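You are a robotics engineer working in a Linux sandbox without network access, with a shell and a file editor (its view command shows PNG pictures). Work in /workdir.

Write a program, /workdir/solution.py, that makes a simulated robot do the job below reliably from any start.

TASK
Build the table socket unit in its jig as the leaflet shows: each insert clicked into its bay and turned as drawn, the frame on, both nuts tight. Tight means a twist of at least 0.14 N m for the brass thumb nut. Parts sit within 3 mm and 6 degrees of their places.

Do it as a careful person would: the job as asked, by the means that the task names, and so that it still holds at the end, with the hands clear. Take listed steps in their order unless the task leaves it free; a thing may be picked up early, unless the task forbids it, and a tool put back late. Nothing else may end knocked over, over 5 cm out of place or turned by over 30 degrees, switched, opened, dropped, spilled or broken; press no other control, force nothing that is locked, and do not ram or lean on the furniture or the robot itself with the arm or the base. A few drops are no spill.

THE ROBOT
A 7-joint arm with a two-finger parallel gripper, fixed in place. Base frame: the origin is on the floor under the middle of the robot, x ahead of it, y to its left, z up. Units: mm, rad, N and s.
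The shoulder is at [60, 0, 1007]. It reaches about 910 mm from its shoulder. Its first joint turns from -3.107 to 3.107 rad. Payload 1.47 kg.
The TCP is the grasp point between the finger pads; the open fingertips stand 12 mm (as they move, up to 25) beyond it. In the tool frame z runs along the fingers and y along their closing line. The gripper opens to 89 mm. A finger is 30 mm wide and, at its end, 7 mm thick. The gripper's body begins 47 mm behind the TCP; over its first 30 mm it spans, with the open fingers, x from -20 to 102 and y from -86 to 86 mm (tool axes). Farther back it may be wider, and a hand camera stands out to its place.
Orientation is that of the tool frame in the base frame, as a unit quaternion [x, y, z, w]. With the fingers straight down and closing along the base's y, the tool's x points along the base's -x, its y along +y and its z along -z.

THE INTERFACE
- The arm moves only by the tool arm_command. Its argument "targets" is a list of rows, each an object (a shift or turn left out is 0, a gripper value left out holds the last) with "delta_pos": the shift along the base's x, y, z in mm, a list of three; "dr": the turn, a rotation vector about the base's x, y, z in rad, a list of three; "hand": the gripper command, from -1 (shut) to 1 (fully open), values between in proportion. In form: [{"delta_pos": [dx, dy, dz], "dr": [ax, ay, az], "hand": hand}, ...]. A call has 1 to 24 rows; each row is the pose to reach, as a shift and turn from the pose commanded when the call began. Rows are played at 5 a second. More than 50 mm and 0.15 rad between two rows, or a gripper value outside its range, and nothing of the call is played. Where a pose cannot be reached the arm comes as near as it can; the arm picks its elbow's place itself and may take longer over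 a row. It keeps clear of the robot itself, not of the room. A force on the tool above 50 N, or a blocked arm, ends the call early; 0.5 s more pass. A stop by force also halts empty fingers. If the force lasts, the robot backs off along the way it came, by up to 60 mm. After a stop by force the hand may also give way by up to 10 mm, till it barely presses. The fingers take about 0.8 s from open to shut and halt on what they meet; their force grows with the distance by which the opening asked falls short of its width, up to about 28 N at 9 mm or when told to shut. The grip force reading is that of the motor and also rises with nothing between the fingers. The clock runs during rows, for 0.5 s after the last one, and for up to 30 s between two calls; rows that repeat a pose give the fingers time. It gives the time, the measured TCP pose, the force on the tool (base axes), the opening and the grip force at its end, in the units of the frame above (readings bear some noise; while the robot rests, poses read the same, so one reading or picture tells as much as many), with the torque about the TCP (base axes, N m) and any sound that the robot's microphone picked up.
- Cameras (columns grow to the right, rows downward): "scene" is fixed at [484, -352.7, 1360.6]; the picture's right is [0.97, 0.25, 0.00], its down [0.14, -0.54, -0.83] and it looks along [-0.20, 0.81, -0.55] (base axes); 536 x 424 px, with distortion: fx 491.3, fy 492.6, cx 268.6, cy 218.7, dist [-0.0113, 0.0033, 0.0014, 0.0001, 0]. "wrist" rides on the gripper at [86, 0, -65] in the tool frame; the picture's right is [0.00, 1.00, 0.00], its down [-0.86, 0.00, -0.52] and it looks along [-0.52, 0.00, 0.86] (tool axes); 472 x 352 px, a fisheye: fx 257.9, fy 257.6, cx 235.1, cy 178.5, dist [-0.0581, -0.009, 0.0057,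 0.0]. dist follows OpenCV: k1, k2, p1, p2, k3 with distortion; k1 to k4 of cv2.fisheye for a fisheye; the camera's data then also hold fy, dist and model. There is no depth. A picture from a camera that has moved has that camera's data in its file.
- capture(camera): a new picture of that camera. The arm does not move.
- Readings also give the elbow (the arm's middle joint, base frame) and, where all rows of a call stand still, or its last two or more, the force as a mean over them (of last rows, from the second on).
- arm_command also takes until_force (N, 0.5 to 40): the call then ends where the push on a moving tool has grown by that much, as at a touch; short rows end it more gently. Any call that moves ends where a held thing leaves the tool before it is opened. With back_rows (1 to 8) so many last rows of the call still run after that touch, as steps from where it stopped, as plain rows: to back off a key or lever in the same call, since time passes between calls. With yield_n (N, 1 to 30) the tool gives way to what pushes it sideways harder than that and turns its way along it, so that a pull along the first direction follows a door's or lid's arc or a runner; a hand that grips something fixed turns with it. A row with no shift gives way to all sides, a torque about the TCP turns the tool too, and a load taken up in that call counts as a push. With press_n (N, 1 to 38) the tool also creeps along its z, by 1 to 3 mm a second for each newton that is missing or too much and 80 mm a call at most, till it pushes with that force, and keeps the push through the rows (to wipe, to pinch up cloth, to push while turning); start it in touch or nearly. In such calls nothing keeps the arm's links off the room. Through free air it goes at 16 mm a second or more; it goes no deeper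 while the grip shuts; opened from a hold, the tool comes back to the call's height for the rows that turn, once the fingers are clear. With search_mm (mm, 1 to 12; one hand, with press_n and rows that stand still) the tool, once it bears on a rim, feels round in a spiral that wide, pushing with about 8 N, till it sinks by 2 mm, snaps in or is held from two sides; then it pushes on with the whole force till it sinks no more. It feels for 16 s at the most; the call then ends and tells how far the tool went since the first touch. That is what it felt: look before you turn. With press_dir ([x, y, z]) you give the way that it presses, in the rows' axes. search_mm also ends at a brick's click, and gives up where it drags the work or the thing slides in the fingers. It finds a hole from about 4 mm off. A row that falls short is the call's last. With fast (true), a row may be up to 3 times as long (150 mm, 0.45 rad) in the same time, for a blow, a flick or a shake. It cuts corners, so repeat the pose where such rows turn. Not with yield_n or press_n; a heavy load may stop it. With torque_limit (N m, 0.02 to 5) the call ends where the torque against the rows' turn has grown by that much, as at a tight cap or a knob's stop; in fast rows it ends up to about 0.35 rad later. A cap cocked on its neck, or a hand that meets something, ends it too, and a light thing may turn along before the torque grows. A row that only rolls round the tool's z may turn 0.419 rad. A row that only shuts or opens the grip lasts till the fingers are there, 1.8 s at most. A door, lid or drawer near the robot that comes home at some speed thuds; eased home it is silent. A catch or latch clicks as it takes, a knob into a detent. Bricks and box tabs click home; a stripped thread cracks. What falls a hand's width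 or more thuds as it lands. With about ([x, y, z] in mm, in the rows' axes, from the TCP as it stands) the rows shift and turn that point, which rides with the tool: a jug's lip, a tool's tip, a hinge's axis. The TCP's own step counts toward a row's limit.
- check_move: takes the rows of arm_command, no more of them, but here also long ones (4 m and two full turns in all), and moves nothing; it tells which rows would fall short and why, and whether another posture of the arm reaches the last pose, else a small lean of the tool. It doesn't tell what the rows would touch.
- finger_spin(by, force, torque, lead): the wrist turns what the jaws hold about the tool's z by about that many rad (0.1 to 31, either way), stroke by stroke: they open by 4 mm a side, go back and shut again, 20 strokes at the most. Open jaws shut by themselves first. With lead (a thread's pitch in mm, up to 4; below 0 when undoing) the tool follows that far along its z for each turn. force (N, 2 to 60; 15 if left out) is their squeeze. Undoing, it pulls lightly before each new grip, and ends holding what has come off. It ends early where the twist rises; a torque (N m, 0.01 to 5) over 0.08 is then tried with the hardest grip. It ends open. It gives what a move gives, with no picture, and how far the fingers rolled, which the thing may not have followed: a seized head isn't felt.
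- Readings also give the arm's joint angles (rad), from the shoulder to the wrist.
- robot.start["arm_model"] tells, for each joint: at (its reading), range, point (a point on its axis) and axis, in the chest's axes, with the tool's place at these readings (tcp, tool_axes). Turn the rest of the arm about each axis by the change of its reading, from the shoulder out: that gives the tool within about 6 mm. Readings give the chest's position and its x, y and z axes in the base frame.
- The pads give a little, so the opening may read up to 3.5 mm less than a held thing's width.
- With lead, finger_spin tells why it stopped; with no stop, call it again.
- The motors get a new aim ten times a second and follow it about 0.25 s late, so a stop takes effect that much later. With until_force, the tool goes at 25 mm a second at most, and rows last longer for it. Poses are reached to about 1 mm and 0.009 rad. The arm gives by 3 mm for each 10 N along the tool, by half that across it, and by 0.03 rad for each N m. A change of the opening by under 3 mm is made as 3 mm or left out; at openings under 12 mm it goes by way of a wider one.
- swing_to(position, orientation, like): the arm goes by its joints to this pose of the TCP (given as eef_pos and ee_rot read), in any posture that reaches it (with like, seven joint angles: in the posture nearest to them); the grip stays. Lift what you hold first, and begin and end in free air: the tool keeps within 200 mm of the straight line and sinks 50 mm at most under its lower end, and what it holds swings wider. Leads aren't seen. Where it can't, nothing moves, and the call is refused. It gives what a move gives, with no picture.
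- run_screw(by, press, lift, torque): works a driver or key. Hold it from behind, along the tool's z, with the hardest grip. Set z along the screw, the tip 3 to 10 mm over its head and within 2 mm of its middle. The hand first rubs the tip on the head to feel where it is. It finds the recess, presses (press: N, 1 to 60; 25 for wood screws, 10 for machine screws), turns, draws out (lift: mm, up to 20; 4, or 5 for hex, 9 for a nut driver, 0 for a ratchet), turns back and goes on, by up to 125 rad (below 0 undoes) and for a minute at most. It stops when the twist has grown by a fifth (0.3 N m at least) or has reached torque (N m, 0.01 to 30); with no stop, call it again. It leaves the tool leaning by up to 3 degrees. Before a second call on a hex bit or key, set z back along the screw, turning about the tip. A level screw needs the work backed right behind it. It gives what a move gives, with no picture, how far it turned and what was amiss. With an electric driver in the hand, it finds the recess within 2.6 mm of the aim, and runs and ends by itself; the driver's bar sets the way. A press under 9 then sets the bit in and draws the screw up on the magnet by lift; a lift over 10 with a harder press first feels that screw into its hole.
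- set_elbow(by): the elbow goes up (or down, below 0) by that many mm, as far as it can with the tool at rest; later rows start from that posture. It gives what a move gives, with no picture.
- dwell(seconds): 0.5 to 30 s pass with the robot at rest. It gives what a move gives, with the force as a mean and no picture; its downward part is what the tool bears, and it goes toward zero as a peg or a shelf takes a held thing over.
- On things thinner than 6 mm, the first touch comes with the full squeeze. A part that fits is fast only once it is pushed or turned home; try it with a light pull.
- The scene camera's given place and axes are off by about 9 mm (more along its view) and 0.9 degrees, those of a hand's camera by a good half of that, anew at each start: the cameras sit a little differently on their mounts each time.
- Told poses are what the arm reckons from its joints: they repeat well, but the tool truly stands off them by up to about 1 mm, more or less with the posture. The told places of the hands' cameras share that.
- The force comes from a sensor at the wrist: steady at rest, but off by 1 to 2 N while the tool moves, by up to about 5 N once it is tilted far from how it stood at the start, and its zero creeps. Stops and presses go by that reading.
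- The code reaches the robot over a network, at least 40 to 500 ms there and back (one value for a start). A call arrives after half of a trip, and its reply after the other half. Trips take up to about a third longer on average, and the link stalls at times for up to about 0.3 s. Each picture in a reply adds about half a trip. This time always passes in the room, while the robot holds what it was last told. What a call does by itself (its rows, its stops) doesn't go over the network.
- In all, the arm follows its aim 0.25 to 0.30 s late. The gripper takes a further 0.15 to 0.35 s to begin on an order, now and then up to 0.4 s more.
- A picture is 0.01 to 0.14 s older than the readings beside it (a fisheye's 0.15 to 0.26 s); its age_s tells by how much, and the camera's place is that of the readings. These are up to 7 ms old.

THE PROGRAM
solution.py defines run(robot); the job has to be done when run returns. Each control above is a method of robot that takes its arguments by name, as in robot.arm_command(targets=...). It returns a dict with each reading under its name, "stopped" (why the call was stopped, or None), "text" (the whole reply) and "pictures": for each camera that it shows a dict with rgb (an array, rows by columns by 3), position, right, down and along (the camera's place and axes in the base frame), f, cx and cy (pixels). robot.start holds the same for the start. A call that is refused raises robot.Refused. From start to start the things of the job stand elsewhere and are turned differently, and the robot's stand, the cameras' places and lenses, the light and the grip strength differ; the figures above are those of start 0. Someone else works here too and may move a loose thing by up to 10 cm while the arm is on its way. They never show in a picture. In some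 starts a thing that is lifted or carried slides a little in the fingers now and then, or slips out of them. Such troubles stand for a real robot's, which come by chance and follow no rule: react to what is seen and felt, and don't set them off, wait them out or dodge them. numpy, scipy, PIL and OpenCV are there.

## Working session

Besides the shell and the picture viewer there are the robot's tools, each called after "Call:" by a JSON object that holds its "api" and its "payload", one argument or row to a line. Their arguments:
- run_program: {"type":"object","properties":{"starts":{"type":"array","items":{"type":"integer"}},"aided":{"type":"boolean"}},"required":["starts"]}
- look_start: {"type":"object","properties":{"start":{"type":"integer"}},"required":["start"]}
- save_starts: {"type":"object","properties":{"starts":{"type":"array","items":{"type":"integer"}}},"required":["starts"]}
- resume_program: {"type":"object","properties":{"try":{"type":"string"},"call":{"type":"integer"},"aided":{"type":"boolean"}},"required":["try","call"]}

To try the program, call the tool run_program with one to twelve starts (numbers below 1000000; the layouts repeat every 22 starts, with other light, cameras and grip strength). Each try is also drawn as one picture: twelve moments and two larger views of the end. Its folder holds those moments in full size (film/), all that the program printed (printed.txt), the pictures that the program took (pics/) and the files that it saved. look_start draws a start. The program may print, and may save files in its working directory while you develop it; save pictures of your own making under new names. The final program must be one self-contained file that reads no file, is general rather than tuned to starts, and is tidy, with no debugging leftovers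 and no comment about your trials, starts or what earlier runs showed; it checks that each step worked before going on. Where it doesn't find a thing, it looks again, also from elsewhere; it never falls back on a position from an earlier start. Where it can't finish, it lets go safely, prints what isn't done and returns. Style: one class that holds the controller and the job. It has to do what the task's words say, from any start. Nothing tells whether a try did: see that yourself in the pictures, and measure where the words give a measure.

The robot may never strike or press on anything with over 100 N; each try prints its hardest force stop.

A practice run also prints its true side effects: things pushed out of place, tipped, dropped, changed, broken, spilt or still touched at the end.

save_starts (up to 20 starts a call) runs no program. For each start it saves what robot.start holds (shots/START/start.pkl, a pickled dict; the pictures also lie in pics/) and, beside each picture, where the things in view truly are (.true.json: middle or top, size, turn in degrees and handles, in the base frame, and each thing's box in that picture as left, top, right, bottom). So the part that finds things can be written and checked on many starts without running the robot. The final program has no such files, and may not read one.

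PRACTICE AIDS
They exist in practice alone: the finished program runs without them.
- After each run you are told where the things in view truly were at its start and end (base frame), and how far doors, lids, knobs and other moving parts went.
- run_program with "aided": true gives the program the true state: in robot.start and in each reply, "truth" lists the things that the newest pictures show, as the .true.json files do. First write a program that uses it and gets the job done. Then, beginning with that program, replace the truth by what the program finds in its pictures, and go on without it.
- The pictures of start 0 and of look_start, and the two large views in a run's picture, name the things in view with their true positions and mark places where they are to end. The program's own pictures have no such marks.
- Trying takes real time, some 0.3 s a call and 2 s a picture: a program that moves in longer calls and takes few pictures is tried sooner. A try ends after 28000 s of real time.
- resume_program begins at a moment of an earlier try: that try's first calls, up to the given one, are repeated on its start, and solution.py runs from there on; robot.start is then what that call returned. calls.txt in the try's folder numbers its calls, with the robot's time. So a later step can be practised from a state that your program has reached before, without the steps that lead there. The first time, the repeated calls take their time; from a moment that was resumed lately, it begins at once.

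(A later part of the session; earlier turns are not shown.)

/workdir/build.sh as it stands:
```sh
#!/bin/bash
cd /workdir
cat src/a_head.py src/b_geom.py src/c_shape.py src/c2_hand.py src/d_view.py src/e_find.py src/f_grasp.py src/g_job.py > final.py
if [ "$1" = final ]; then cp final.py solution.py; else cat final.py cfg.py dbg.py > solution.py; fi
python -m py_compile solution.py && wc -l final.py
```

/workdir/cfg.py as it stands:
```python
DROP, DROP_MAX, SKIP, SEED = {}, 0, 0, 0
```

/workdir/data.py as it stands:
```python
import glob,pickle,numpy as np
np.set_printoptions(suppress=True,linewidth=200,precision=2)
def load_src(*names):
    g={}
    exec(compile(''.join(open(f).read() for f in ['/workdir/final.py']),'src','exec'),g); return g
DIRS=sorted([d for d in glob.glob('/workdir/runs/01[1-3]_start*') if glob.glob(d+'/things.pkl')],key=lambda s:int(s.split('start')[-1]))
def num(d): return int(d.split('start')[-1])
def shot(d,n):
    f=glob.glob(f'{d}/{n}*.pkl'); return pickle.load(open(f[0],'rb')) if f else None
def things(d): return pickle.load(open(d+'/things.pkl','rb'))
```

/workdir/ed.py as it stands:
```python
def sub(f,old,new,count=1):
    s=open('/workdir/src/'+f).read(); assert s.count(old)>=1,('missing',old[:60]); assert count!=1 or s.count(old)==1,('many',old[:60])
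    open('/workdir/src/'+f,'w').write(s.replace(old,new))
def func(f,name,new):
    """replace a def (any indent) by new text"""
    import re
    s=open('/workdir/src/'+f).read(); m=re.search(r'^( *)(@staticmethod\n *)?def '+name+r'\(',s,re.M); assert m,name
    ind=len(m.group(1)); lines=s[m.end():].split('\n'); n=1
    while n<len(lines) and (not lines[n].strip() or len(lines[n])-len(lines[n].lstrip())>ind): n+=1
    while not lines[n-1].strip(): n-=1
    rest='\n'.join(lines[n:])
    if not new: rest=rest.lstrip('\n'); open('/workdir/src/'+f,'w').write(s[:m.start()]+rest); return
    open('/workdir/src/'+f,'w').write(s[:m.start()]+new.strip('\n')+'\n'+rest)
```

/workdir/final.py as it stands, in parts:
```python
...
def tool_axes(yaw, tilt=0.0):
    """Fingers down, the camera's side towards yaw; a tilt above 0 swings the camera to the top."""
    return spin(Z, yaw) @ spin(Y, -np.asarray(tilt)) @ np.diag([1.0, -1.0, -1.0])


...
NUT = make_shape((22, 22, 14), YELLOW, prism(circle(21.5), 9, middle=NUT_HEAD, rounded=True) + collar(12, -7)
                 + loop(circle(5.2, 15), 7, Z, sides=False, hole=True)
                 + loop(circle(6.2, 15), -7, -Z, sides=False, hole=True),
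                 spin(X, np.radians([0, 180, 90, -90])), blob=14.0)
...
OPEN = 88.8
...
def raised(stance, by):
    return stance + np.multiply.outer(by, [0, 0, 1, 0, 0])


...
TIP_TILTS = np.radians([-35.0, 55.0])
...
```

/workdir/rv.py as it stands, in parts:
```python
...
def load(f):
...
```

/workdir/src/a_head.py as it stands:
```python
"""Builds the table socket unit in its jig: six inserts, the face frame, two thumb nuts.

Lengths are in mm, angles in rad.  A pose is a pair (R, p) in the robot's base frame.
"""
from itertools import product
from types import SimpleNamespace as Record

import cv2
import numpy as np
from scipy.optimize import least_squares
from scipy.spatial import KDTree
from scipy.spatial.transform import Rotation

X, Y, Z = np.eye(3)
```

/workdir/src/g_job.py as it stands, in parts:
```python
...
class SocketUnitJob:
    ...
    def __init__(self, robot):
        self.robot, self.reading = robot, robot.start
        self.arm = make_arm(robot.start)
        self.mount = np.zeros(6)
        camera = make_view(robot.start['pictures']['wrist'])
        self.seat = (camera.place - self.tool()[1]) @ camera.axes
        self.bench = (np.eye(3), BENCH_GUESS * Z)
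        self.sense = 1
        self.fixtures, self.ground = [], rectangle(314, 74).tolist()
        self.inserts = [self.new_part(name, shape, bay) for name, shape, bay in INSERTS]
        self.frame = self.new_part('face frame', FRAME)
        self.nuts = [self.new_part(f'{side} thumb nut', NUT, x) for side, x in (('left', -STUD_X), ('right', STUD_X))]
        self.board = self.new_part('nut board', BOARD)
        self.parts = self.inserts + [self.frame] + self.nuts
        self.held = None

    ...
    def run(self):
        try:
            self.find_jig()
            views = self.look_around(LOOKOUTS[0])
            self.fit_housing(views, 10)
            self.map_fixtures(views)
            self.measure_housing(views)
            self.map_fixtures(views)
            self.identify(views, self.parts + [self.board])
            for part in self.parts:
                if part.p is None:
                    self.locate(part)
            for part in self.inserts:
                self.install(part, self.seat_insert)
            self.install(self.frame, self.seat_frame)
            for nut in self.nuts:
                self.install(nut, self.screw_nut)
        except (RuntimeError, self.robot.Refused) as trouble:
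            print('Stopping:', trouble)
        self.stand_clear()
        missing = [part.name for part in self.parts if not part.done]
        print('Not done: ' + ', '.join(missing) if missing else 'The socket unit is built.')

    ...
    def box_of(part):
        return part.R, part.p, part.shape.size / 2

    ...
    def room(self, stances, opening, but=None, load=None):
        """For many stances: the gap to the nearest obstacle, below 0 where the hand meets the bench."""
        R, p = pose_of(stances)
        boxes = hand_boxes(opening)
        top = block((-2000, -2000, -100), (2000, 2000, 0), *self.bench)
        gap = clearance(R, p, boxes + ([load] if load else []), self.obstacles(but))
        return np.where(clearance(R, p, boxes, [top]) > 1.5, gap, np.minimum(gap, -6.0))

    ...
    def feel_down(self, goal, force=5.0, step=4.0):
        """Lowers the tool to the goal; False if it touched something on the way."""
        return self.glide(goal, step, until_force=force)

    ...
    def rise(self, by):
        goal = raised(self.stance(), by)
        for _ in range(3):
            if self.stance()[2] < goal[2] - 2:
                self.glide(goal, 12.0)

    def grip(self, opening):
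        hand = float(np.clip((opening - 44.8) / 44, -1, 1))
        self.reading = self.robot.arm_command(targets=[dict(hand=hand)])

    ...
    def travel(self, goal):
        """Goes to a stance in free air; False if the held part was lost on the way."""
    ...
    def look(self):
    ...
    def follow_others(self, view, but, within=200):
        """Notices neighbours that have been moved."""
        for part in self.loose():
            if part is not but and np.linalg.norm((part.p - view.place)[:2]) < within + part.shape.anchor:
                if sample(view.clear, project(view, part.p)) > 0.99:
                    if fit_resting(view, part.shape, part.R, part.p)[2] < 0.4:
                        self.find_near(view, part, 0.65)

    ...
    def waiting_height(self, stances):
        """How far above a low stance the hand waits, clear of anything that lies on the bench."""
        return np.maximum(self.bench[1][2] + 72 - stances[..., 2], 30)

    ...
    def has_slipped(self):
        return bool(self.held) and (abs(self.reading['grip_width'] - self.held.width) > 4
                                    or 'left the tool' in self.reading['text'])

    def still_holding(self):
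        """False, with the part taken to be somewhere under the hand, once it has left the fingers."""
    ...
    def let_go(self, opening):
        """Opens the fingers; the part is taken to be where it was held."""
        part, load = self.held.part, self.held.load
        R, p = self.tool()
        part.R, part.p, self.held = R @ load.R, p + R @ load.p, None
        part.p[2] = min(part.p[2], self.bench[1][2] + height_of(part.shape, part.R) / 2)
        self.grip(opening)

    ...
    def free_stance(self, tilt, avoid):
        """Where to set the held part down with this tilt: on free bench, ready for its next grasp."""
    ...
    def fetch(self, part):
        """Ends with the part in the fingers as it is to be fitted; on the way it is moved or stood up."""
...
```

View /workdir/tmp/v.png

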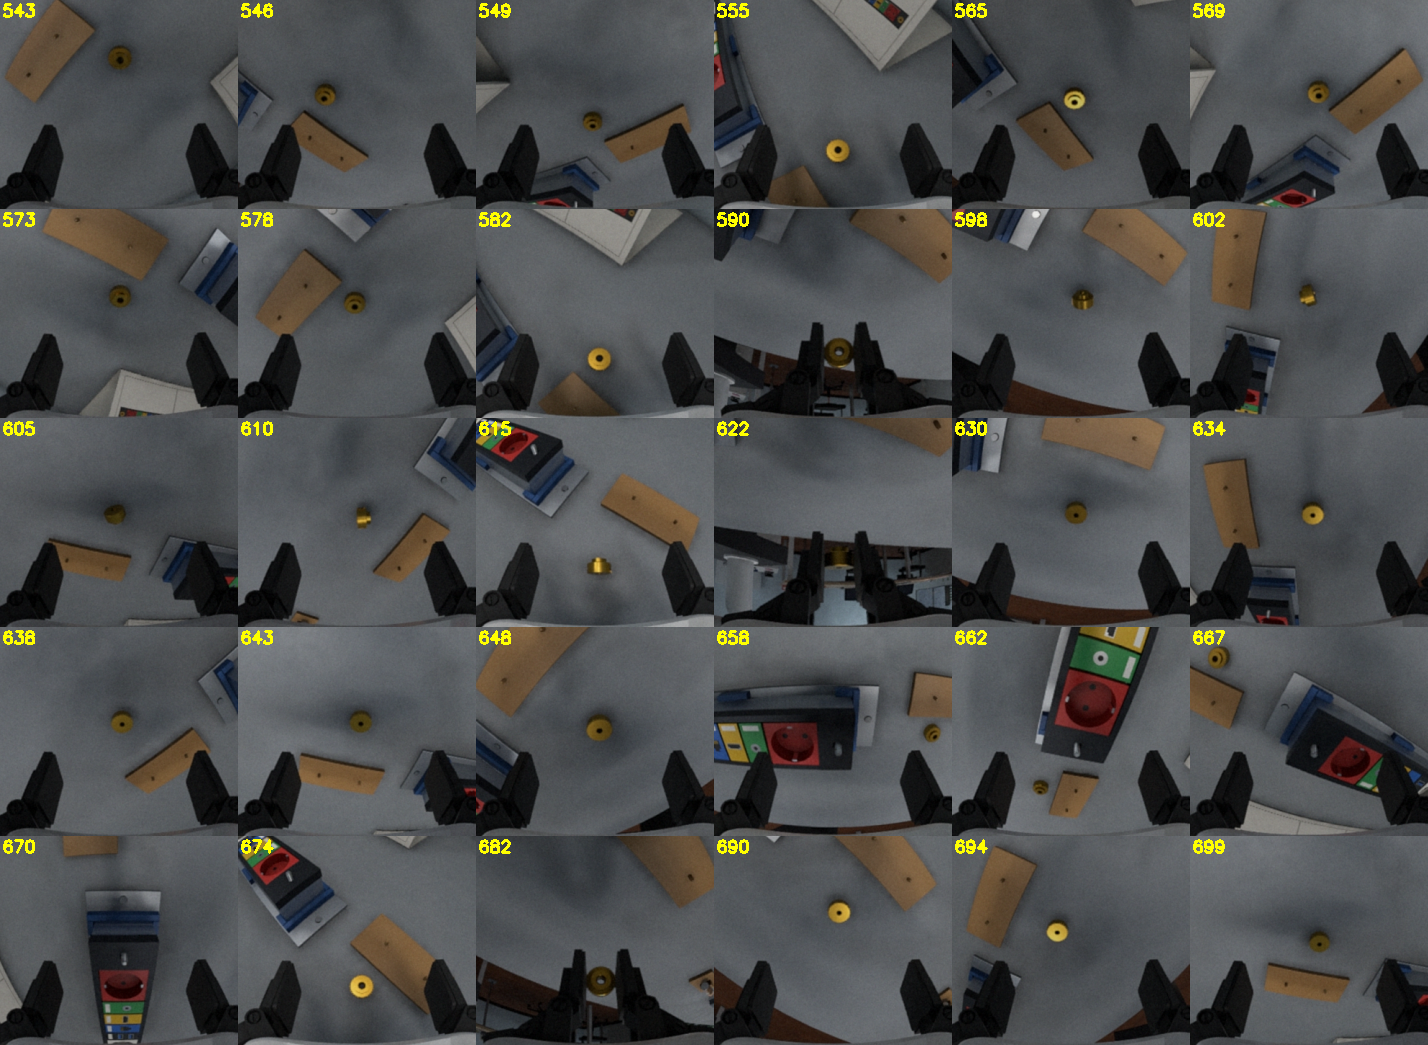

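```bash
cd /workdir && cat > tmp/e1.py <<'EOF'
import sys; sys.path.insert(0,'/workdir')
from ed import *
func('g_job.py','set_down','''
    def set_down(self, tilt=None):
        """Lays the held part on free bench: with this tilt of the tool, or else one that levels it.

        A part that has slid in the fingers touches early; it is let go there and looked at with care.
        """
        part, tried = self.held.part, []
        if tilt is None:
            tilts = np.linspace(*TIP_TILTS, 181)
            tilt = tilts[np.abs((tool_axes(0.0, tilts) @ self.held.load.R)[:, 2]).max(1).argmax()]
        for _ in range(4):
            stance = self.free_stance(tilt, tried)
            tried.append(stance)
            if not self.travel(raised(stance, self.waiting_height(stance) + 12)):
                return
            self.follow_others(self.look(), None)
            if self.room(stance[None], self.held.width + 16, load=self.box_of(self.held.load))[0] > 2:
                break
        else:
            raise RuntimeError(f'the {part.name} cannot be set down')
        near = raised(stance, 5.0)
        if self.feel_down(near, 3.0) or not self.has_slipped() and self.feel_down(near, 3.0):
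            self.feel_down(raised(stance, -2.5), 2.5, 1.5)
        if self.still_holding():
            part.doubtful = self.stance()[2] > stance[2] + 10 or part.shape is NUT and abs(tilt) > 0.25
            self.let_go(self.held.width + 16)
            self.rise(self.waiting_height(stance))
            self.grip(OPEN)
''')
func('g_job.py','install','''
    def install(self, part, fasten):
        """Fetches and fastens the part; while it is still loose, a mishap means starting over with it."""
        mishaps = 0
        for _ in range(12):
            try:
                self.fetch(part)
                part.done = fasten(part)
                print(f'{part.name}:', 'fitted' if part.done else 'not in its place, taking it anew')
                if part.done:
                    return
                if self.held:
                    self.set_down()
            except RuntimeError as trouble:
                mishaps += 1
                if part.placed or mishaps == 3:
                    raise
                print('Starting over:', trouble)
                self.stand_clear()
                part.doubtful = True
        raise RuntimeError(f'the {part.name} does not go in')
''')
func('g_job.py','stand_clear','''
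    def stand_clear(self):
        """Puts down what is held, if need be right under the hand, and goes up."""
        try:
            if self.held:
                self.set_down()
        except (RuntimeError, self.robot.Refused):
            if self.held:
                self.feel_down(raised(self.stance(), self.bench[1][2] - self.stance()[2]), 3.0)
                self.held.part.doubtful = True
                self.let_go(self.held.width + 14)
        self.rise(max(self.bench[1][2] + 170 - self.stance()[2], 0))
        self.grip(OPEN)
''')
EOF
python tmp/e1.py && ./build.sh && cat mkresume.py && grep -n "def set_down" -A30 src/g_job.py | tail -12
```

```text
1663 final.py
"""mkresume.py RUN LOOKCALL 'plan' : cfg that restores the job as at that look"""
import sys,pickle,base64,zlib,glob
from data import *
g=load_src(); d=glob.glob('runs/'+sys.argv[1])[0]; s=pickle.load(open(f'{d}/v{int(sys.argv[2]):04d}.pkl','rb'))['state']
s['start_']={k:v for k,v in pickle.load(open(f"shots/{int(d.split('start')[-1])%22}/start.pkl",'rb')).items() if k in('arm_model','chest axes','chest position')}
open('cfg.py','w').write("DROP, DROP_MAX, SKIP, SEED = {}, 2, 0, 1\nSTATE=%r\nPLAN=%r\n"%(base64.b64encode(zlib.compress(pickle.dumps(s))),sys.argv[3]))
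663-        near = raised(stance, 5.0)
664-        if self.feel_down(near, 3.0) or not self.has_slipped() and self.feel_down(near, 3.0):
665-            self.feel_down(raised(stance, -2.5), 2.5, 1.5)
666-        if self.still_holding():
667-            part.doubtful = self.stance()[2] > stance[2] + 10 or part.shape is NUT and abs(tilt) > 0.25
668-            self.let_go(self.held.width + 16)
669-            self.rise(self.waiting_height(stance))
670-            self.grip(OPEN)
671-
672-    def fetch(self, part):
673-        """Ends with the part in the fingers as it is to be fitted; on the way it is moved or stood up."""
674-        for _ in range(20):
```

```bash
cd /workdir && cat > tmp/e1.py <<'EOF'
import sys; sys.path.insert(0,'/workdir')
from ed import *
sub('g_job.py',"        self.robot, self.reading = robot, robot.start\n","        self.robot, self.reading = robot, robot.start\n        self.troubles = (RuntimeError, ValueError, robot.Refused)\n")
sub('g_job.py',"        except (RuntimeError, self.robot.Refused) as trouble:","        except self.troubles as trouble:")
sub('g_job.py',"            except RuntimeError as trouble:","            except self.troubles as trouble:")
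sub('g_job.py',"        except (RuntimeError, self.robot.Refused):","        except self.troubles:")
EOF
python tmp/e1.py && python mkresume.py 029_start128 142 '
job.set_down(np.radians(55)); job.install(blue, job.seat_insert)
real = job.free_stance; left = [2]
def broken(*a):
    if left[0]:
        left[0] -= 1; raise RuntimeError("test")
    return real(*a)
import builtins
broken.__globals__.update(left=left, real=real)
job.free_stance = broken
job.install(black, job.seat_insert); job.stand_clear()' && ./build.sh
```

```text
1664 final.py
```

Call:
{"api": "resume_program", "payload": {
  "try": "029_start128",
  "call": 142,
  "aided": true
}}

```text
start 128: the program crashed; ended at 414 s after 56 calls; force stops 0; side effects: none; picture: runs/030_start128/film.png
truly, at the start (base frame, mm): face frame middle [292.0, 345.0, 746.0], turned -68.0 degrees; white mains insert middle [278.0, 636.0, 756.0], turned -14.0 degrees; black charging insert middle [637.0, 191.0, 751.0], turned 105.0 degrees; blue network insert middle [123.0, 616.0, 751.0], turned -143.0 degrees; yellow video insert middle [378.0, 642.0, 751.0], turned 116.0 degrees; green audio insert middle [455.0, 577.0, 751.0], turned 152.0 degrees; red mains insert middle [611.0, 113.0, 756.0], turned -13.0 degrees; brass thumb nut middle [660.0, 400.0, 747.0], turned 54.0 degrees; brass thumb nut middle [530.0, 222.0, 747.0], turned 82.0 degrees; socket housing middle [400.0, 456.0, 773.0], turned -45.0 degrees; nut board middle [594.0, 304.0, 747.0], turned -45.0 degrees
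truly, at the end (base frame, mm): face frame middle [292.0, 345.0, 746.0], turned -68.0 degrees; white mains insert middle [348.0, 507.0, 775.0], turned -45.0 degrees; black charging insert middle [637.0, 191.0, 751.0], turned 105.0 degrees; blue network insert middle [390.0, 464.0, 775.0], turned -45.0 degrees; green audio insert middle [455.0, 577.0, 751.0], turned 152.0 degrees; red mains insert middle [450.0, 404.0, 775.0], turned 135.0 degrees; brass thumb nut middle [660.0, 400.0, 747.0], turned 54.0 degrees; brass thumb nut middle [530.0, 222.0, 747.0], turned 82.0 degrees; nut board middle [594.0, 304.0, 747.0], turned -45.0 degrees; leaking brown cell middle [760.0, 53.0, 762.0], turned -45.0 degrees; cell rest middle [760.0, 53.0, 750.0], turned -45.0 degrees; socket housing middle [399.0, 456.0, 773.0], turned -45.0 degrees; cell cover middle [896.0, -83.0, 757.0], turned -45.0 degrees; slim power pack middle [909.0, -95.0, 753.0], turned -45.0 degrees
blue network insert: fitted
Traceback (most recent call last):
  File "solution.py", line 1775, in run
    if 'STATE' in globals(): return _resume(robot)
                                    ~~~~~~~^^^^^^^
  File "solution.py", line 1773, in _resume
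    exec(PLAN, dict(globals(), **by, job=job))
    ~~~~^^^^^^^^^^^^^^^^^^^^^^^^^^^^^^^^^^^^^^
  File "<string>", line 11, in <module>
  File "solution.py", line 1485, in install
    self.fetch(part)
    ~~~~~~~~~~^^^^^^
  File "solution.py", line 1446, in fetch
    self.locate(part)
    ~~~~~~~~~~~^^^^^^
  File "solution.py", line 1699, in g
    try: r = f(self, *a, **k)
             ~^^^^^^^^^^^^^^^
  File "solution.py", line 1259, in locate
    before, views = part.p, self.looks_at(part, 4 if part.doubtful else 1)
                            ~~~~~~~~~~~~~^^^^^^^^^^^^^^^^^^^^^^^^^^^^^^^^^
  File "solution.py", line 1243, in looks_at
    views.append(self.look())
                 ~~~~~~~~~^^
  File "solution.py", line 1733, in _look2
    pickle.dump(dict(pic=pic, truth=self.robot.last.get('truth'), state=s), open('v%04d.pkl' % self.robot.n, 'wb'))
    ~~~~~~~~~~~^^^^^^^^^^^^^^^^^^^^^^^^^^^^^^^^^^^^^^^^^^^^^^^^^^^^^^^^^^^^^^^^^^^^^^^^^^^^^^^^^^^^^^^^^^^^^^^^^^^^
_pickle.PicklingError: Can't pickle <function broken at 0x7f24335ff240>: import of module '<run_path>' failed
```

```bash
cd /workdir && python mkresume.py 029_start128 142 '
job.set_down(np.radians(55))
real = SocketUnitJob.free_stance; left = [2]
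def broken(*a):
    if left[0]:
        left[0] -= 1; raise RuntimeError("test")
    return real(*a)
SocketUnitJob.free_stance = broken
job.install(black, job.seat_insert); job.stand_clear()' && ./build.sh
```

```text
1664 final.py
```

Call:
{"api": "resume_program", "payload": {
  "try": "029_start128",
  "call": 142,
  "aided": true
}}

```text
start 128: the program ran to its end; ended at 520 s after 109 calls; force stops 0; side effects: none; picture: runs/031_start128/film.png
truly, at the start (base frame, mm): face frame middle [292.0, 345.0, 746.0], turned -68.0 degrees; white mains insert middle [278.0, 636.0, 756.0], turned -14.0 degrees; black charging insert middle [637.0, 191.0, 751.0], turned 105.0 degrees; blue network insert middle [123.0, 616.0, 751.0], turned -143.0 degrees; yellow video insert middle [378.0, 642.0, 751.0], turned 116.0 degrees; green audio insert middle [455.0, 577.0, 751.0], turned 152.0 degrees; red mains insert middle [611.0, 113.0, 756.0], turned -13.0 degrees; brass thumb nut middle [660.0, 400.0, 747.0], turned 54.0 degrees; brass thumb nut middle [530.0, 222.0, 747.0], turned 82.0 degrees; socket housing middle [400.0, 456.0, 773.0], turned -45.0 degrees; nut board middle [594.0, 304.0, 747.0], turned -45.0 degrees
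truly, at the end (base frame, mm): face frame middle [292.0, 345.0, 746.0], turned -68.0 degrees; white mains insert middle [348.0, 507.0, 775.0], turned -45.0 degrees; black charging insert middle [373.0, 482.0, 775.0], turned -45.0 degrees; blue network insert middle [185.0, 525.0, 756.0], turned -158.0 degrees; yellow video insert middle [378.0, 642.0, 751.0], turned 116.0 degrees; green audio insert middle [455.0, 577.0, 751.0], turned 152.0 degrees; red mains insert middle [450.0, 404.0, 775.0], turned 135.0 degrees; brass thumb nut middle [660.0, 400.0, 747.0], turned 54.0 degrees; brass thumb nut middle [530.0, 222.0, 747.0], turned 82.0 degrees; socket housing middle [399.0, 456.0, 773.0], turned -45.0 degrees; leaflet middle [540.0, 698.0, 873.0], turned -43.0 degrees; nut board middle [594.0, 304.0, 747.0], turned -45.0 degrees
Starting over: test
black charging insert: fitted
```

```bash
cd /workdir && echo "DROP, DROP_MAX, SKIP, SEED = {}, 0, 0, 0" > cfg.py && ./build.sh && df -h /workdir | tail -1
```

```text
1664 final.py
/dev/vda        252G  5.1G   77G   7% /
```

Call:
{"api": "run_program", "payload": {
  "starts": [128,200,201,202,203,204,205,206,207,208,209,210],
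  "aided": true
}}

```text
start 128: the program ran to its end; ended at 1505 s after 613 calls; force stops 0; side effects: none; picture: runs/032_start128/film.png
truly, at the start (base frame, mm): face frame middle [292.0, 345.0, 746.0], turned -68.0 degrees; white mains insert middle [278.0, 636.0, 756.0], turned -14.0 degrees; black charging insert middle [637.0, 191.0, 751.0], turned 105.0 degrees; blue network insert middle [123.0, 616.0, 751.0], turned -143.0 degrees; yellow video insert middle [378.0, 642.0, 751.0], turned 116.0 degrees; green audio insert middle [455.0, 577.0, 751.0], turned 152.0 degrees; red mains insert middle [611.0, 113.0, 756.0], turned -13.0 degrees; brass thumb nut middle [660.0, 400.0, 747.0], turned 54.0 degrees; brass thumb nut middle [530.0, 222.0, 747.0], turned 82.0 degrees; socket housing middle [400.0, 456.0, 773.0], turned -45.0 degrees; nut board middle [594.0, 304.0, 747.0], turned -45.0 degrees
truly, at the end (base frame, mm): face frame middle [399.0, 457.0, 785.0], turned -45.0 degrees; white mains insert middle [348.0, 508.0, 775.0], turned -45.0 degrees; black charging insert middle [373.0, 482.0, 775.0], turned -45.0 degrees; blue network insert middle [391.0, 465.0, 775.0], turned -45.0 degrees; yellow video insert middle [408.0, 448.0, 775.0], turned -45.0 degrees; green audio insert middle [425.0, 430.0, 775.0], turned -45.0 degrees; red mains insert middle [451.0, 405.0, 775.0], turned 135.0 degrees; brass thumb nut middle [479.0, 377.0, 798.0], turned 29.0 degrees; brass thumb nut middle [320.0, 536.0, 798.0], turned 60.0 degrees; socket housing middle [399.0, 456.0, 773.0], turned -45.0 degrees; nut board middle [594.0, 304.0, 747.0], turned -45.0 degrees; leaflet middle [540.0, 698.0, 873.0], turned -43.0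 degrees
red mains insert: slipped from the fingers
red mains insert: not in its place, taking it anew
red mains insert: fitted
white mains insert: slipped from the fingers
white mains insert: not in its place, taking it anew
white mains insert: fitted
blue network insert: slipped from the fingers
blue network insert: not in its place, taking it anew
blue network insert: fitted
black charging insert: slipped from the fingers
black charging insert: fitted
green audio insert: fitted
yellow video insert: fitted
face frame: fitted
left thumb nut: fitted
right thumb nut: fitted
The socket unit is built.
clock 1504.6 calls 613 cpu 137

start 200: the program ran to its end; ended at 1152 s after 453 calls; force stops 0; side effects: none; picture: runs/032_start200/film.png
truly, at the start (base frame, mm): face frame middle [492.0, 168.0, 746.0], turned -93.0 degrees; white mains insert middle [645.0, 373.0, 756.0], turned 171.0 degrees; black charging insert middle [477.0, -174.0, 751.0], turned 167.0 degrees; blue network insert middle [740.0, 357.0, 751.0], turned -25.0 degrees; yellow video insert middle [737.0, 473.0, 751.0], turned -122.0 degrees; green audio insert middle [542.0, 352.0, 751.0], turned 125.0 degrees; red mains insert middle [550.0, -108.0, 756.0], turned 159.0 degrees; brass thumb nut middle [722.0, 150.0, 747.0], turned 28.0 degrees; brass thumb nut middle [729.0, 62.0, 747.0], turned -171.0 degrees; socket housing middle [655.0, 140.0, 773.0], turned -90.0 degrees; nut board middle [685.0, -105.0, 747.0], turned -90.0 degrees
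truly, at the end (base frame, mm): face frame middle [654.0, 141.0, 785.0], turned -90.0 degrees; white mains insert middle [654.0, 212.0, 775.0], turned 90.0 degrees; black charging insert middle [654.0, 177.0, 775.0], turned -90.0 degrees; blue network insert middle [654.0, 152.0, 775.0], turned -90.0 degrees; yellow video insert middle [654.0, 128.0, 775.0], turned -90.0 degrees; green audio insert middle [655.0, 103.0, 775.0], turned -90.0 degrees; red mains insert middle [655.0, 67.0, 775.0], turned -90.0 degrees; brass thumb nut middle [654.0, 252.0, 798.0], turned 0.0 degrees; brass thumb nut middle [655.0, 28.0, 798.0], turned 172.0 degrees; socket housing middle [654.0, 140.0, 773.0], turned -90.0 degrees; nut board middle [685.0, -105.0, 747.0], turned -90.0 degrees; leaflet middle [911.0, 232.0, 873.0], turned -91.0 degrees
red mains insert: fitted
white mains insert: fitted
blue network insert: fitted
black charging insert: fitted
green audio insert: fitted
yellow video insert: fitted
face frame: fitted
left thumb nut: fitted
right thumb nut: fitted
The socket unit is built.
clock 1151.6 calls 453 cpu 81

start 201: the program ran to its end; ended at 1313 s after 534 calls; force stops 0; side effects: none; picture: runs/032_start201/film.png
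truly, at the start (base frame, mm): face frame middle [285.0, 282.0, 746.0], turned -77.0 degrees; white mains insert middle [99.0, 414.0, 756.0], turned -62.0 degrees; black charging insert middle [494.0, 151.0, 751.0], turned -53.0 degrees; blue network insert middle [191.0, 444.0, 751.0], turned -73.0 degrees; yellow video insert middle [372.0, 678.0, 751.0], turned -121.0 degrees; green audio insert middle [266.0, 556.0, 751.0], turned -76.0 degrees; red mains insert middle [717.0, 171.0, 756.0], turned 119.0 degrees; brass thumb nut middle [588.0, 188.0, 755.0], turned -106.0 degrees; brass thumb nut middle [468.0, 442.0, 747.0], turned -48.0 degrees; socket housing middle [400.0, 385.0, 773.0], turned -45.0 degrees
truly, at the end (base frame, mm): face frame middle [400.0, 385.0, 785.0], turned -45.0 degrees; white mains insert middle [348.0, 437.0, 775.0], turned -45.0 degrees; black charging insert middle [374.0, 411.0, 775.0], turned -45.0 degrees; blue network insert middle [391.0, 394.0, 775.0], turned -45.0 degrees; yellow video insert middle [408.0, 376.0, 775.0], turned -45.0 degrees; green audio insert middle [425.0, 359.0, 775.0], turned -45.0 degrees; red mains insert middle [451.0, 334.0, 775.0], turned -45.0 degrees; brass thumb nut middle [321.0, 465.0, 798.0], turned -58.0 degrees; brass thumb nut middle [479.0, 306.0, 798.0], turned 140.0 degrees; socket housing middle [400.0, 385.0, 773.0], turned -45.0 degrees; nut board middle [556.0, 199.0, 747.0], turned -48.0 degrees; leaflet middle [662.0, 485.0, 873.0], turned -42.0 degrees
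red mains insert: fitted
white mains insert: fitted
blue network insert: fitted
black charging insert: fitted
green audio insert: fitted
yellow video insert: fitted
face frame: fitted
left thumb nut: not in its place, taking it anew
left thumb nut: fitted
right thumb nut: fitted
The socket unit is built.
clock 1313.3 calls 534 cpu 91

start 202: the program ran to its end; ended at 1126 s after 438 calls; force stops 0; side effects: none; picture: runs/032_start202/film.png
truly, at the start (base frame, mm): face frame middle [363.0, 412.0, 746.0], turned -46.0 degrees; white mains insert middle [317.0, 351.0, 756.0], turned 162.0 degrees; black charging insert middle [514.0, 269.0, 751.0], turned -44.0 degrees; blue network insert middle [247.0, 616.0, 751.0], turned -72.0 degrees; yellow video insert middle [303.0, 684.0, 751.0], turned -156.0 degrees; green audio insert middle [347.0, 618.0, 751.0], turned -151.0 degrees; red mains insert middle [692.0, 154.0, 756.0], turned -30.0 degrees; brass thumb nut middle [491.0, 539.0, 747.0], turned 80.0 degrees; brass thumb nut middle [480.0, 164.0, 747.0], turned -17.0 degrees
truly, at the end (base frame, mm): face frame middle [470.0, 456.0, 785.0], turned -45.0 degrees; white mains insert middle [419.0, 507.0, 775.0], turned -45.0 degrees; black charging insert middle [444.0, 482.0, 775.0], turned -45.0 degrees; blue network insert middle [461.0, 465.0, 775.0], turned -45.0 degrees; yellow video insert middle [479.0, 447.0, 775.0], turned -45.0 degrees; green audio insert middle [496.0, 430.0, 775.0], turned -45.0 degrees; red mains insert middle [521.0, 405.0, 775.0], turned -45.0 degrees; brass thumb nut middle [549.0, 377.0, 798.0], turned -114.0 degrees; brass thumb nut middle [391.0, 535.0, 798.0], turned 20.0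 degrees; socket housing middle [470.0, 456.0, 773.0], turned -45.0 degrees; nut board middle [665.0, 304.0, 747.0], turned -45.0 degrees; leaflet middle [616.0, 621.0, 873.0], turned -39.0 degrees
red mains insert: fitted
white mains insert: fitted
blue network insert: fitted
black charging insert: fitted
green audio insert: fitted
yellow video insert: fitted
face frame: fitted
left thumb nut: fitted
right thumb nut: fitted
The socket unit is built.
clock 1125.6 calls 438 cpu 77

start 203: the program ran to its end; ended at 1421 s after 573 calls; force stops 0; side effects: none; picture: runs/032_start203/film.png
truly, at the start (base frame, mm): face frame middle [342.0, 438.0, 746.0], turned -48.0 degrees; white mains insert middle [207.0, 763.0, 756.0], turned -44.0 degrees; black charging insert middle [427.0, 226.0, 751.0], turned 167.0 degrees; blue network insert middle [246.0, 644.0, 751.0], turned -138.0 degrees; yellow video insert middle [257.0, 395.0, 751.0], turned -152.0 degrees; green audio insert middle [149.0, 629.0, 751.0], turned -9.0 degrees; red mains insert middle [508.0, 305.0, 756.0], turned -32.0 degrees; brass thumb nut middle [492.0, 601.0, 747.0], turned -76.0 degrees; brass thumb nut middle [574.0, 454.0, 747.0], turned -9.0 degrees
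truly, at the end (base frame, mm): face frame middle [435.0, 491.0, 785.0], turned -45.0 degrees; white mains insert middle [383.0, 543.0, 775.0], turned -45.0 degrees; black charging insert middle [409.0, 517.0, 775.0], turned -45.0 degrees; blue network insert middle [426.0, 500.0, 775.0], turned -45.0 degrees; yellow video insert middle [443.0, 483.0, 775.0], turned -45.0 degrees; green audio insert middle [460.0, 465.0, 775.0], turned -45.0 degrees; red mains insert middle [486.0, 440.0, 775.0], turned -45.0 degrees; brass thumb nut middle [514.0, 412.0, 798.0], turned 113.0 degrees; brass thumb nut middle [355.0, 571.0, 798.0], turned -55.0 degrees; socket housing middle [435.0, 491.0, 773.0], turned -45.0 degrees; nut board middle [629.0, 339.0, 747.0], turned -45.0 degrees; leaflet middle [613.0, 697.0, 873.0], turned -43.0 degrees
red mains insert: fitted
white mains insert: slipped from the fingers
white mains insert: not in its place, taking it anew
white mains insert: fitted
blue network insert: fitted
black charging insert: fitted
green audio insert: fitted
yellow video insert: fitted
face frame: not in its place, taking it anew
face frame: fitted
left thumb nut: slipped from the fingers
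left thumb nut: not in its place, taking it anew
left thumb nut: fitted
right thumb nut: fitted
The socket unit is built.
clock 1420.9 calls 573 cpu 123

start 204: the program ran to its end; ended at 1352 s after 550 calls; force stops 0; side effects: none; picture: runs/032_start204/film.png
truly, at the start (base frame, mm): face frame middle [407.0, 314.0, 746.0], turned -23.0 degrees; white mains insert middle [226.0, 636.0, 756.0], turned -4.0 degrees; black charging insert middle [563.0, 179.0, 751.0], turned -63.0 degrees; blue network insert middle [330.0, 690.0, 751.0], turned 80.0 degrees; yellow video insert middle [534.0, 525.0, 751.0], turned -50.0 degrees; green audio insert middle [150.0, 550.0, 751.0], turned 96.0 degrees; red mains insert middle [687.0, 380.0, 756.0], turned 57.0 degrees; brass thumb nut middle [590.0, 446.0, 747.0], turned 79.0 degrees; brass thumb nut middle [527.0, 347.0, 747.0], turned -72.0 degrees
truly, at the end (base frame, mm): face frame middle [435.0, 491.0, 785.0], turned 135.0 degrees; white mains insert middle [383.0, 542.0, 775.0], turned -45.0 degrees; black charging insert middle [409.0, 517.0, 775.0], turned -45.0 degrees; blue network insert middle [426.0, 500.0, 775.0], turned -45.0 degrees; yellow video insert middle [443.0, 482.0, 775.0], turned -45.0 degrees; green audio insert middle [461.0, 465.0, 775.0], turned -45.0 degrees; red mains insert middle [486.0, 440.0, 775.0], turned -45.0 degrees; brass thumb nut middle [514.0, 412.0, 798.0], turned -99.0 degrees; brass thumb nut middle [356.0, 570.0, 798.0], turned -159.0 degrees; socket housing middle [435.0, 491.0, 773.0], turned -45.0 degrees; nut board middle [629.0, 339.0, 747.0], turned -45.0 degrees; leaflet middle [645.0, 645.0, 873.0], turned -49.0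 degrees
red mains insert: fitted
white mains insert: fitted
blue network insert: fitted
black charging insert: fitted
green audio insert: fitted
yellow video insert: fitted
face frame: not in its place, taking it anew
face frame: fitted
left thumb nut: fitted
right thumb nut: fitted
The socket unit is built.
clock 1351.5 calls 550 cpu 105

start 205: the program ran to its end; ended at 1416 s after 552 calls; force stops 0; side effects: none; picture: runs/032_start205/film.png
truly, at the start (base frame, mm): face frame middle [460.0, 276.0, 746.0], turned -115.0 degrees; white mains insert middle [704.0, 300.0, 756.0], turned -178.0 degrees; black charging insert middle [685.0, 182.0, 751.0], turned -119.0 degrees; blue network insert middle [640.0, 475.0, 751.0], turned -120.0 degrees; yellow video insert middle [511.0, 465.0, 751.0], turned 179.0 degrees; green audio insert middle [690.0, 402.0, 751.0], turned 56.0 degrees; red mains insert middle [465.0, 94.0, 756.0], turned 66.0 degrees; brass thumb nut middle [696.0, 11.0, 747.0], turned -147.0 degrees; brass thumb nut middle [745.0, -36.0, 747.0], turned 103.0 degrees; socket housing middle [605.0, 240.0, 773.0], turned -90.0 degrees
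truly, at the end (base frame, mm): face frame middle [605.0, 240.0, 785.0], turned -90.0 degrees; white mains insert middle [605.0, 312.0, 775.0], turned -90.0 degrees; black charging insert middle [605.0, 277.0, 775.0], turned -90.0 degrees; blue network insert middle [605.0, 252.0, 775.0], turned -90.0 degrees; yellow video insert middle [605.0, 228.0, 775.0], turned -90.0 degrees; green audio insert middle [605.0, 203.0, 775.0], turned -90.0 degrees; red mains insert middle [605.0, 167.0, 775.0], turned 90.0 degrees; brass thumb nut middle [605.0, 128.0, 798.0], turned -139.0 degrees; brass thumb nut middle [605.0, 352.0, 798.0], turned -147.0 degrees; socket housing middle [605.0, 240.0, 773.0], turned -90.0 degrees; nut board middle [635.0, -5.0, 747.0], turned -90.0 degrees; leaflet middle [853.0, 215.0, 873.0], turned -87.0 degrees
red mains insert: fitted
white mains insert: fitted
blue network insert: fitted
black charging insert: fitted
green audio insert: fitted
yellow video insert: fitted
face frame: not in its place, taking it anew
face frame: fitted
left thumb nut: fitted
right thumb nut: fitted
The socket unit is built.
clock 1415.4 calls 552 cpu 108

start 206: the program ran to its end; ended at 1348 s after 509 calls; force stops 0; side effects: none; picture: runs/032_start206/film.png
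truly, at the start (base frame, mm): face frame middle [326.0, 208.0, 746.0], turned 129.0 degrees; white mains insert middle [472.0, 454.0, 756.0], turned -61.0 degrees; black charging insert middle [645.0, 222.0, 751.0], turned 119.0 degrees; blue network insert middle [132.0, 570.0, 751.0], turned -93.0 degrees; yellow video insert middle [16.0, 505.0, 751.0], turned -67.0 degrees; green audio insert middle [209.0, 543.0, 751.0], turned -130.0 degrees; red mains insert middle [367.0, 571.0, 756.0], turned 9.0 degrees; brass thumb nut middle [508.0, 387.0, 747.0], turned -60.0 degrees; brass thumb nut middle [406.0, 270.0, 747.0], turned -58.0 degrees; socket housing middle [364.0, 421.0, 773.0], turned -45.0 degrees; nut board middle [559.0, 269.0, 747.0], turned -45.0 degrees
truly, at the end (base frame, mm): face frame middle [364.0, 421.0, 785.0], turned -45.0 degrees; white mains insert middle [313.0, 472.0, 775.0], turned -45.0 degrees; black charging insert middle [338.0, 446.0, 775.0], turned -45.0 degrees; blue network insert middle [355.0, 429.0, 775.0], turned -45.0 degrees; yellow video insert middle [373.0, 412.0, 775.0], turned -45.0 degrees; green audio insert middle [390.0, 394.0, 775.0], turned -45.0 degrees; red mains insert middle [415.0, 369.0, 775.0], turned 135.0 degrees; brass thumb nut middle [443.0, 341.0, 798.0], turned -101.0 degrees; brass thumb nut middle [285.0, 500.0, 798.0], turned 58.0 degrees; socket housing middle [364.0, 420.0, 773.0], turned -45.0 degrees; nut board middle [559.0, 269.0, 747.0], turned -45.0 degrees; leaflet middle [572.0, 586.0, 873.0], turned -47.0 degrees
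red mains insert: fitted
white mains insert: slipped from the fingers
white mains insert: not in its place, taking it anew
white mains insert: fitted
blue network insert: slipped from the fingers
blue network insert: not in its place, taking it anew
blue network insert: fitted
black charging insert: fitted
green audio insert: fitted
yellow video insert: fitted
face frame: fitted
left thumb nut: fitted
right thumb nut: fitted
The socket unit is built.
clock 1348.3 calls 509 cpu 110

start 207: the program ran to its end; ended at 1498 s after 572 calls; force stops 0; side effects: none; picture: runs/032_start207/film.png
truly, at the start (base frame, mm): face frame middle [299.0, 377.0, 746.0], turned -35.0 degrees; white mains insert middle [262.0, 287.0, 756.0], turned -131.0 degrees; black charging insert middle [463.0, 199.0, 751.0], turned -128.0 degrees; blue network insert middle [276.0, 728.0, 751.0], turned 118.0 degrees; yellow video insert middle [211.0, 540.0, 751.0], turned -105.0 degrees; green audio insert middle [402.0, 586.0, 751.0], turned -146.0 degrees; red mains insert middle [698.0, 329.0, 756.0], turned 148.0 degrees; brass thumb nut middle [696.0, 188.0, 747.0], turned -164.0 degrees; brass thumb nut middle [567.0, 215.0, 747.0], turned -117.0 degrees; leaking brown cell middle [796.0, 18.0, 762.0], turned -45.0 degrees; nut board middle [629.0, 269.0, 747.0], turned -45.0 degrees; cell rest middle [795.0, 18.0, 750.0], turned -45.0 degrees
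truly, at the end (base frame, mm): face frame middle [434.0, 422.0, 785.0], turned -45.0 degrees; white mains insert middle [383.0, 472.0, 775.0], turned -45.0 degrees; black charging insert middle [408.0, 447.0, 775.0], turned -45.0 degrees; blue network insert middle [426.0, 430.0, 775.0], turned -45.0 degrees; yellow video insert middle [443.0, 412.0, 775.0], turned -45.0 degrees; green audio insert middle [460.0, 395.0, 775.0], turned -45.0 degrees; red mains insert middle [486.0, 370.0, 775.0], turned -45.0 degrees; brass thumb nut middle [514.0, 342.0, 798.0], turned -70.0 degrees; brass thumb nut middle [355.0, 500.0, 798.0], turned -145.0 degrees; socket housing middle [434.0, 421.0, 773.0], turned -45.0 degrees; nut board middle [629.0, 269.0, 747.0], turned -45.0 degrees; leaflet middle [573.0, 658.0, 873.0], turned -43.0 degrees
red mains insert: fitted
white mains insert: fitted
blue network insert: fitted
black charging insert: fitted
green audio insert: fitted
yellow video insert: fitted
face frame: fitted
left thumb nut: fitted
right thumb nut: fitted
The socket unit is built.
clock 1498.2 calls 572 cpu 145

start 208: the program ran to its end; ended at 1402 s after 543 calls; force stops 0; side effects: none; picture: runs/032_start208/film.png
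truly, at the start (base frame, mm): face frame middle [251.0, 381.0, 746.0], turned 119.0 degrees; white mains insert middle [154.0, 629.0, 756.0], turned -159.0 degrees; black charging insert middle [464.0, 300.0, 751.0], turned -57.0 degrees; blue network insert middle [0.0, 671.0, 751.0], turned 156.0 degrees; yellow video insert middle [444.0, 578.0, 751.0], turned -124.0 degrees; green audio insert middle [200.0, 811.0, 751.0], turned -33.0 degrees; red mains insert middle [488.0, 231.0, 756.0], turned -55.0 degrees; brass thumb nut middle [367.0, 266.0, 747.0], turned 41.0 degrees; brass thumb nut middle [570.0, 505.0, 747.0], turned -143.0 degrees; socket housing middle [329.0, 527.0, 773.0], turned -45.0 degrees; nut board middle [523.0, 375.0, 747.0], turned -45.0 degrees
truly, at the end (base frame, mm): face frame middle [328.0, 527.0, 785.0], turned 135.0 degrees; white mains insert middle [278.0, 578.0, 775.0], turned -45.0 degrees; black charging insert middle [303.0, 552.0, 775.0], turned -45.0 degrees; blue network insert middle [320.0, 535.0, 775.0], turned -45.0 degrees; yellow video insert middle [337.0, 518.0, 775.0], turned -45.0 degrees; green audio insert middle [355.0, 500.0, 775.0], turned -45.0 degrees; red mains insert middle [380.0, 475.0, 775.0], turned -45.0 degrees; brass thumb nut middle [250.0, 606.0, 798.0], turned 41.0 degrees; brass thumb nut middle [408.0, 447.0, 798.0], turned 127.0 degrees; socket housing middle [329.0, 526.0, 773.0], turned -45.0 degrees; nut board middle [523.0, 375.0, 747.0], turned -45.0 degrees; leaflet middle [454.0, 783.0, 873.0], turned -43.0 degrees
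red mains insert: fitted
white mains insert: fitted
blue network insert: fitted
black charging insert: fitted
green audio insert: fitted
yellow video insert: fitted
face frame: fitted
left thumb nut: fitted
right thumb nut: fitted
The socket unit is built.
clock 1402.0 calls 543 cpu 109

start 209: the program ran to its end; ended at 1340 s after 442 calls; force stops 0; side effects: none; picture: runs/032_start209/film.png
truly, at the start (base frame, mm): face frame middle [235.0, 399.0, 746.0], turned 147.0 degrees; white mains insert middle [165.0, 591.0, 756.0], turned -117.0 degrees; black charging insert middle [477.0, 110.0, 751.0], turned -172.0 degrees; blue network insert middle [192.0, 649.0, 751.0], turned -134.0 degrees; yellow video insert middle [165.0, 740.0, 751.0], turned -60.0 degrees; green audio insert middle [111.0, 652.0, 751.0], turned 29.0 degrees; red mains insert middle [413.0, 557.0, 756.0], turned -50.0 degrees; brass thumb nut middle [542.0, 257.0, 747.0], turned -13.0 degrees; brass thumb nut middle [619.0, 363.0, 747.0], turned -64.0 degrees
truly, at the end (base frame, mm): face frame middle [364.0, 491.0, 785.0], turned 135.0 degrees; white mains insert middle [313.0, 542.0, 775.0], turned -45.0 degrees; black charging insert middle [338.0, 517.0, 775.0], turned -45.0 degrees; blue network insert middle [355.0, 500.0, 775.0], turned -45.0 degrees; yellow video insert middle [373.0, 483.0, 775.0], turned -45.0 degrees; green audio insert middle [390.0, 465.0, 775.0], turned -45.0 degrees; red mains insert middle [415.0, 440.0, 775.0], turned -45.0 degrees; brass thumb nut middle [285.0, 570.0, 798.0], turned -55.0 degrees; brass thumb nut middle [443.0, 412.0, 798.0], turned 58.0 degrees; socket housing middle [364.0, 491.0, 773.0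], turned -45.0 degrees; nut board middle [559.0, 339.0, 747.0], turned -45.0 degrees; leaflet middle [593.0, 612.0, 873.0], turned -49.0 degrees
red mains insert: fitted
white mains insert: fitted
blue network insert: fitted
black charging insert: fitted
green audio insert: fitted
yellow video insert: fitted
face frame: fitted
left thumb nut: fitted
right thumb nut: fitted
The socket unit is built.
clock 1339.3 calls 442 cpu 77

start 210: the program ran to its end; ended at 2357 s after 894 calls; force stops 0; side effects: none; picture: runs/032_start210/film.png
truly, at the start (base frame, mm): face frame middle [83.0, 435.0, 746.0], turned 134.0 degrees; white mains insert middle [307.0, 619.0, 756.0], turned 171.0 degrees; black charging insert middle [614.0, 259.0, 751.0], turned 7.0 degrees; blue network insert middle [197.0, 713.0, 751.0], turned -67.0 degrees; yellow video insert middle [113.0, 587.0, 751.0], turned -78.0 degrees; green audio insert middle [230.0, 433.0, 751.0], turned 23.0 degrees; red mains insert middle [265.0, 364.0, 756.0], turned 175.0 degrees; brass thumb nut middle [293.0, 217.0, 747.0], turned -68.0 degrees; brass thumb nut middle [515.0, 398.0, 747.0], turned -41.0 degrees; socket housing middle [293.0, 491.0, 773.0], turned -45.0 degrees
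truly, at the end (base frame, mm): face frame middle [293.0, 493.0, 785.0], turned 135.0 degrees; white mains insert middle [242.0, 543.0, 775.0], turned 135.0 degrees; black charging insert middle [267.0, 518.0, 775.0], turned -45.0 degrees; blue network insert middle [284.0, 500.0, 775.0], turned -45.0 degrees; yellow video insert middle [301.0, 483.0, 775.0], turned -45.0 degrees; green audio insert middle [319.0, 466.0, 775.0], turned -45.0 degrees; red mains insert middle [344.0, 440.0, 775.0], turned 135.0 degrees; brass thumb nut middle [214.0, 571.0, 798.0], turned 33.0 degrees; brass thumb nut middle [372.0, 412.0, 798.0], turned 150.0 degrees; socket housing middle [293.0, 492.0, 773.0], turned -45.0 degrees; nut board middle [488.0, 339.0, 747.0], turned -45.0 degrees; leaflet middle [465.0, 687.0, 873.0], turned -46.0 degrees
red mains insert: fitted
white mains insert: fitted
blue network insert: fitted
black charging insert: fitted
green audio insert: slipped from the fingers
green audio insert: fitted
yellow video insert: slipped from the fingers
yellow video insert: not in its place, taking it anew
yellow video insert: slipped from the fingers
yellow video insert: not in its place, taking it anew
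yellow video insert: fitted
face frame: fitted
left thumb nut: slipped from the fingers
left thumb nut: not in its place, taking it anew
left thumb nut: slipped from the fingers
left thumb nut: slipped from the fingers
left thumb nut: not in its place, taking it anew
left thumb nut: fitted
right thumb nut: slipped from the fingers
right thumb nut: not in its place, taking it anew
right thumb nut: slipped from the fingers
right thumb nut: not in its place, taking it anew
right thumb nut: fitted
The socket unit is built.
clock 2357.0 calls 894 cpu 184
```

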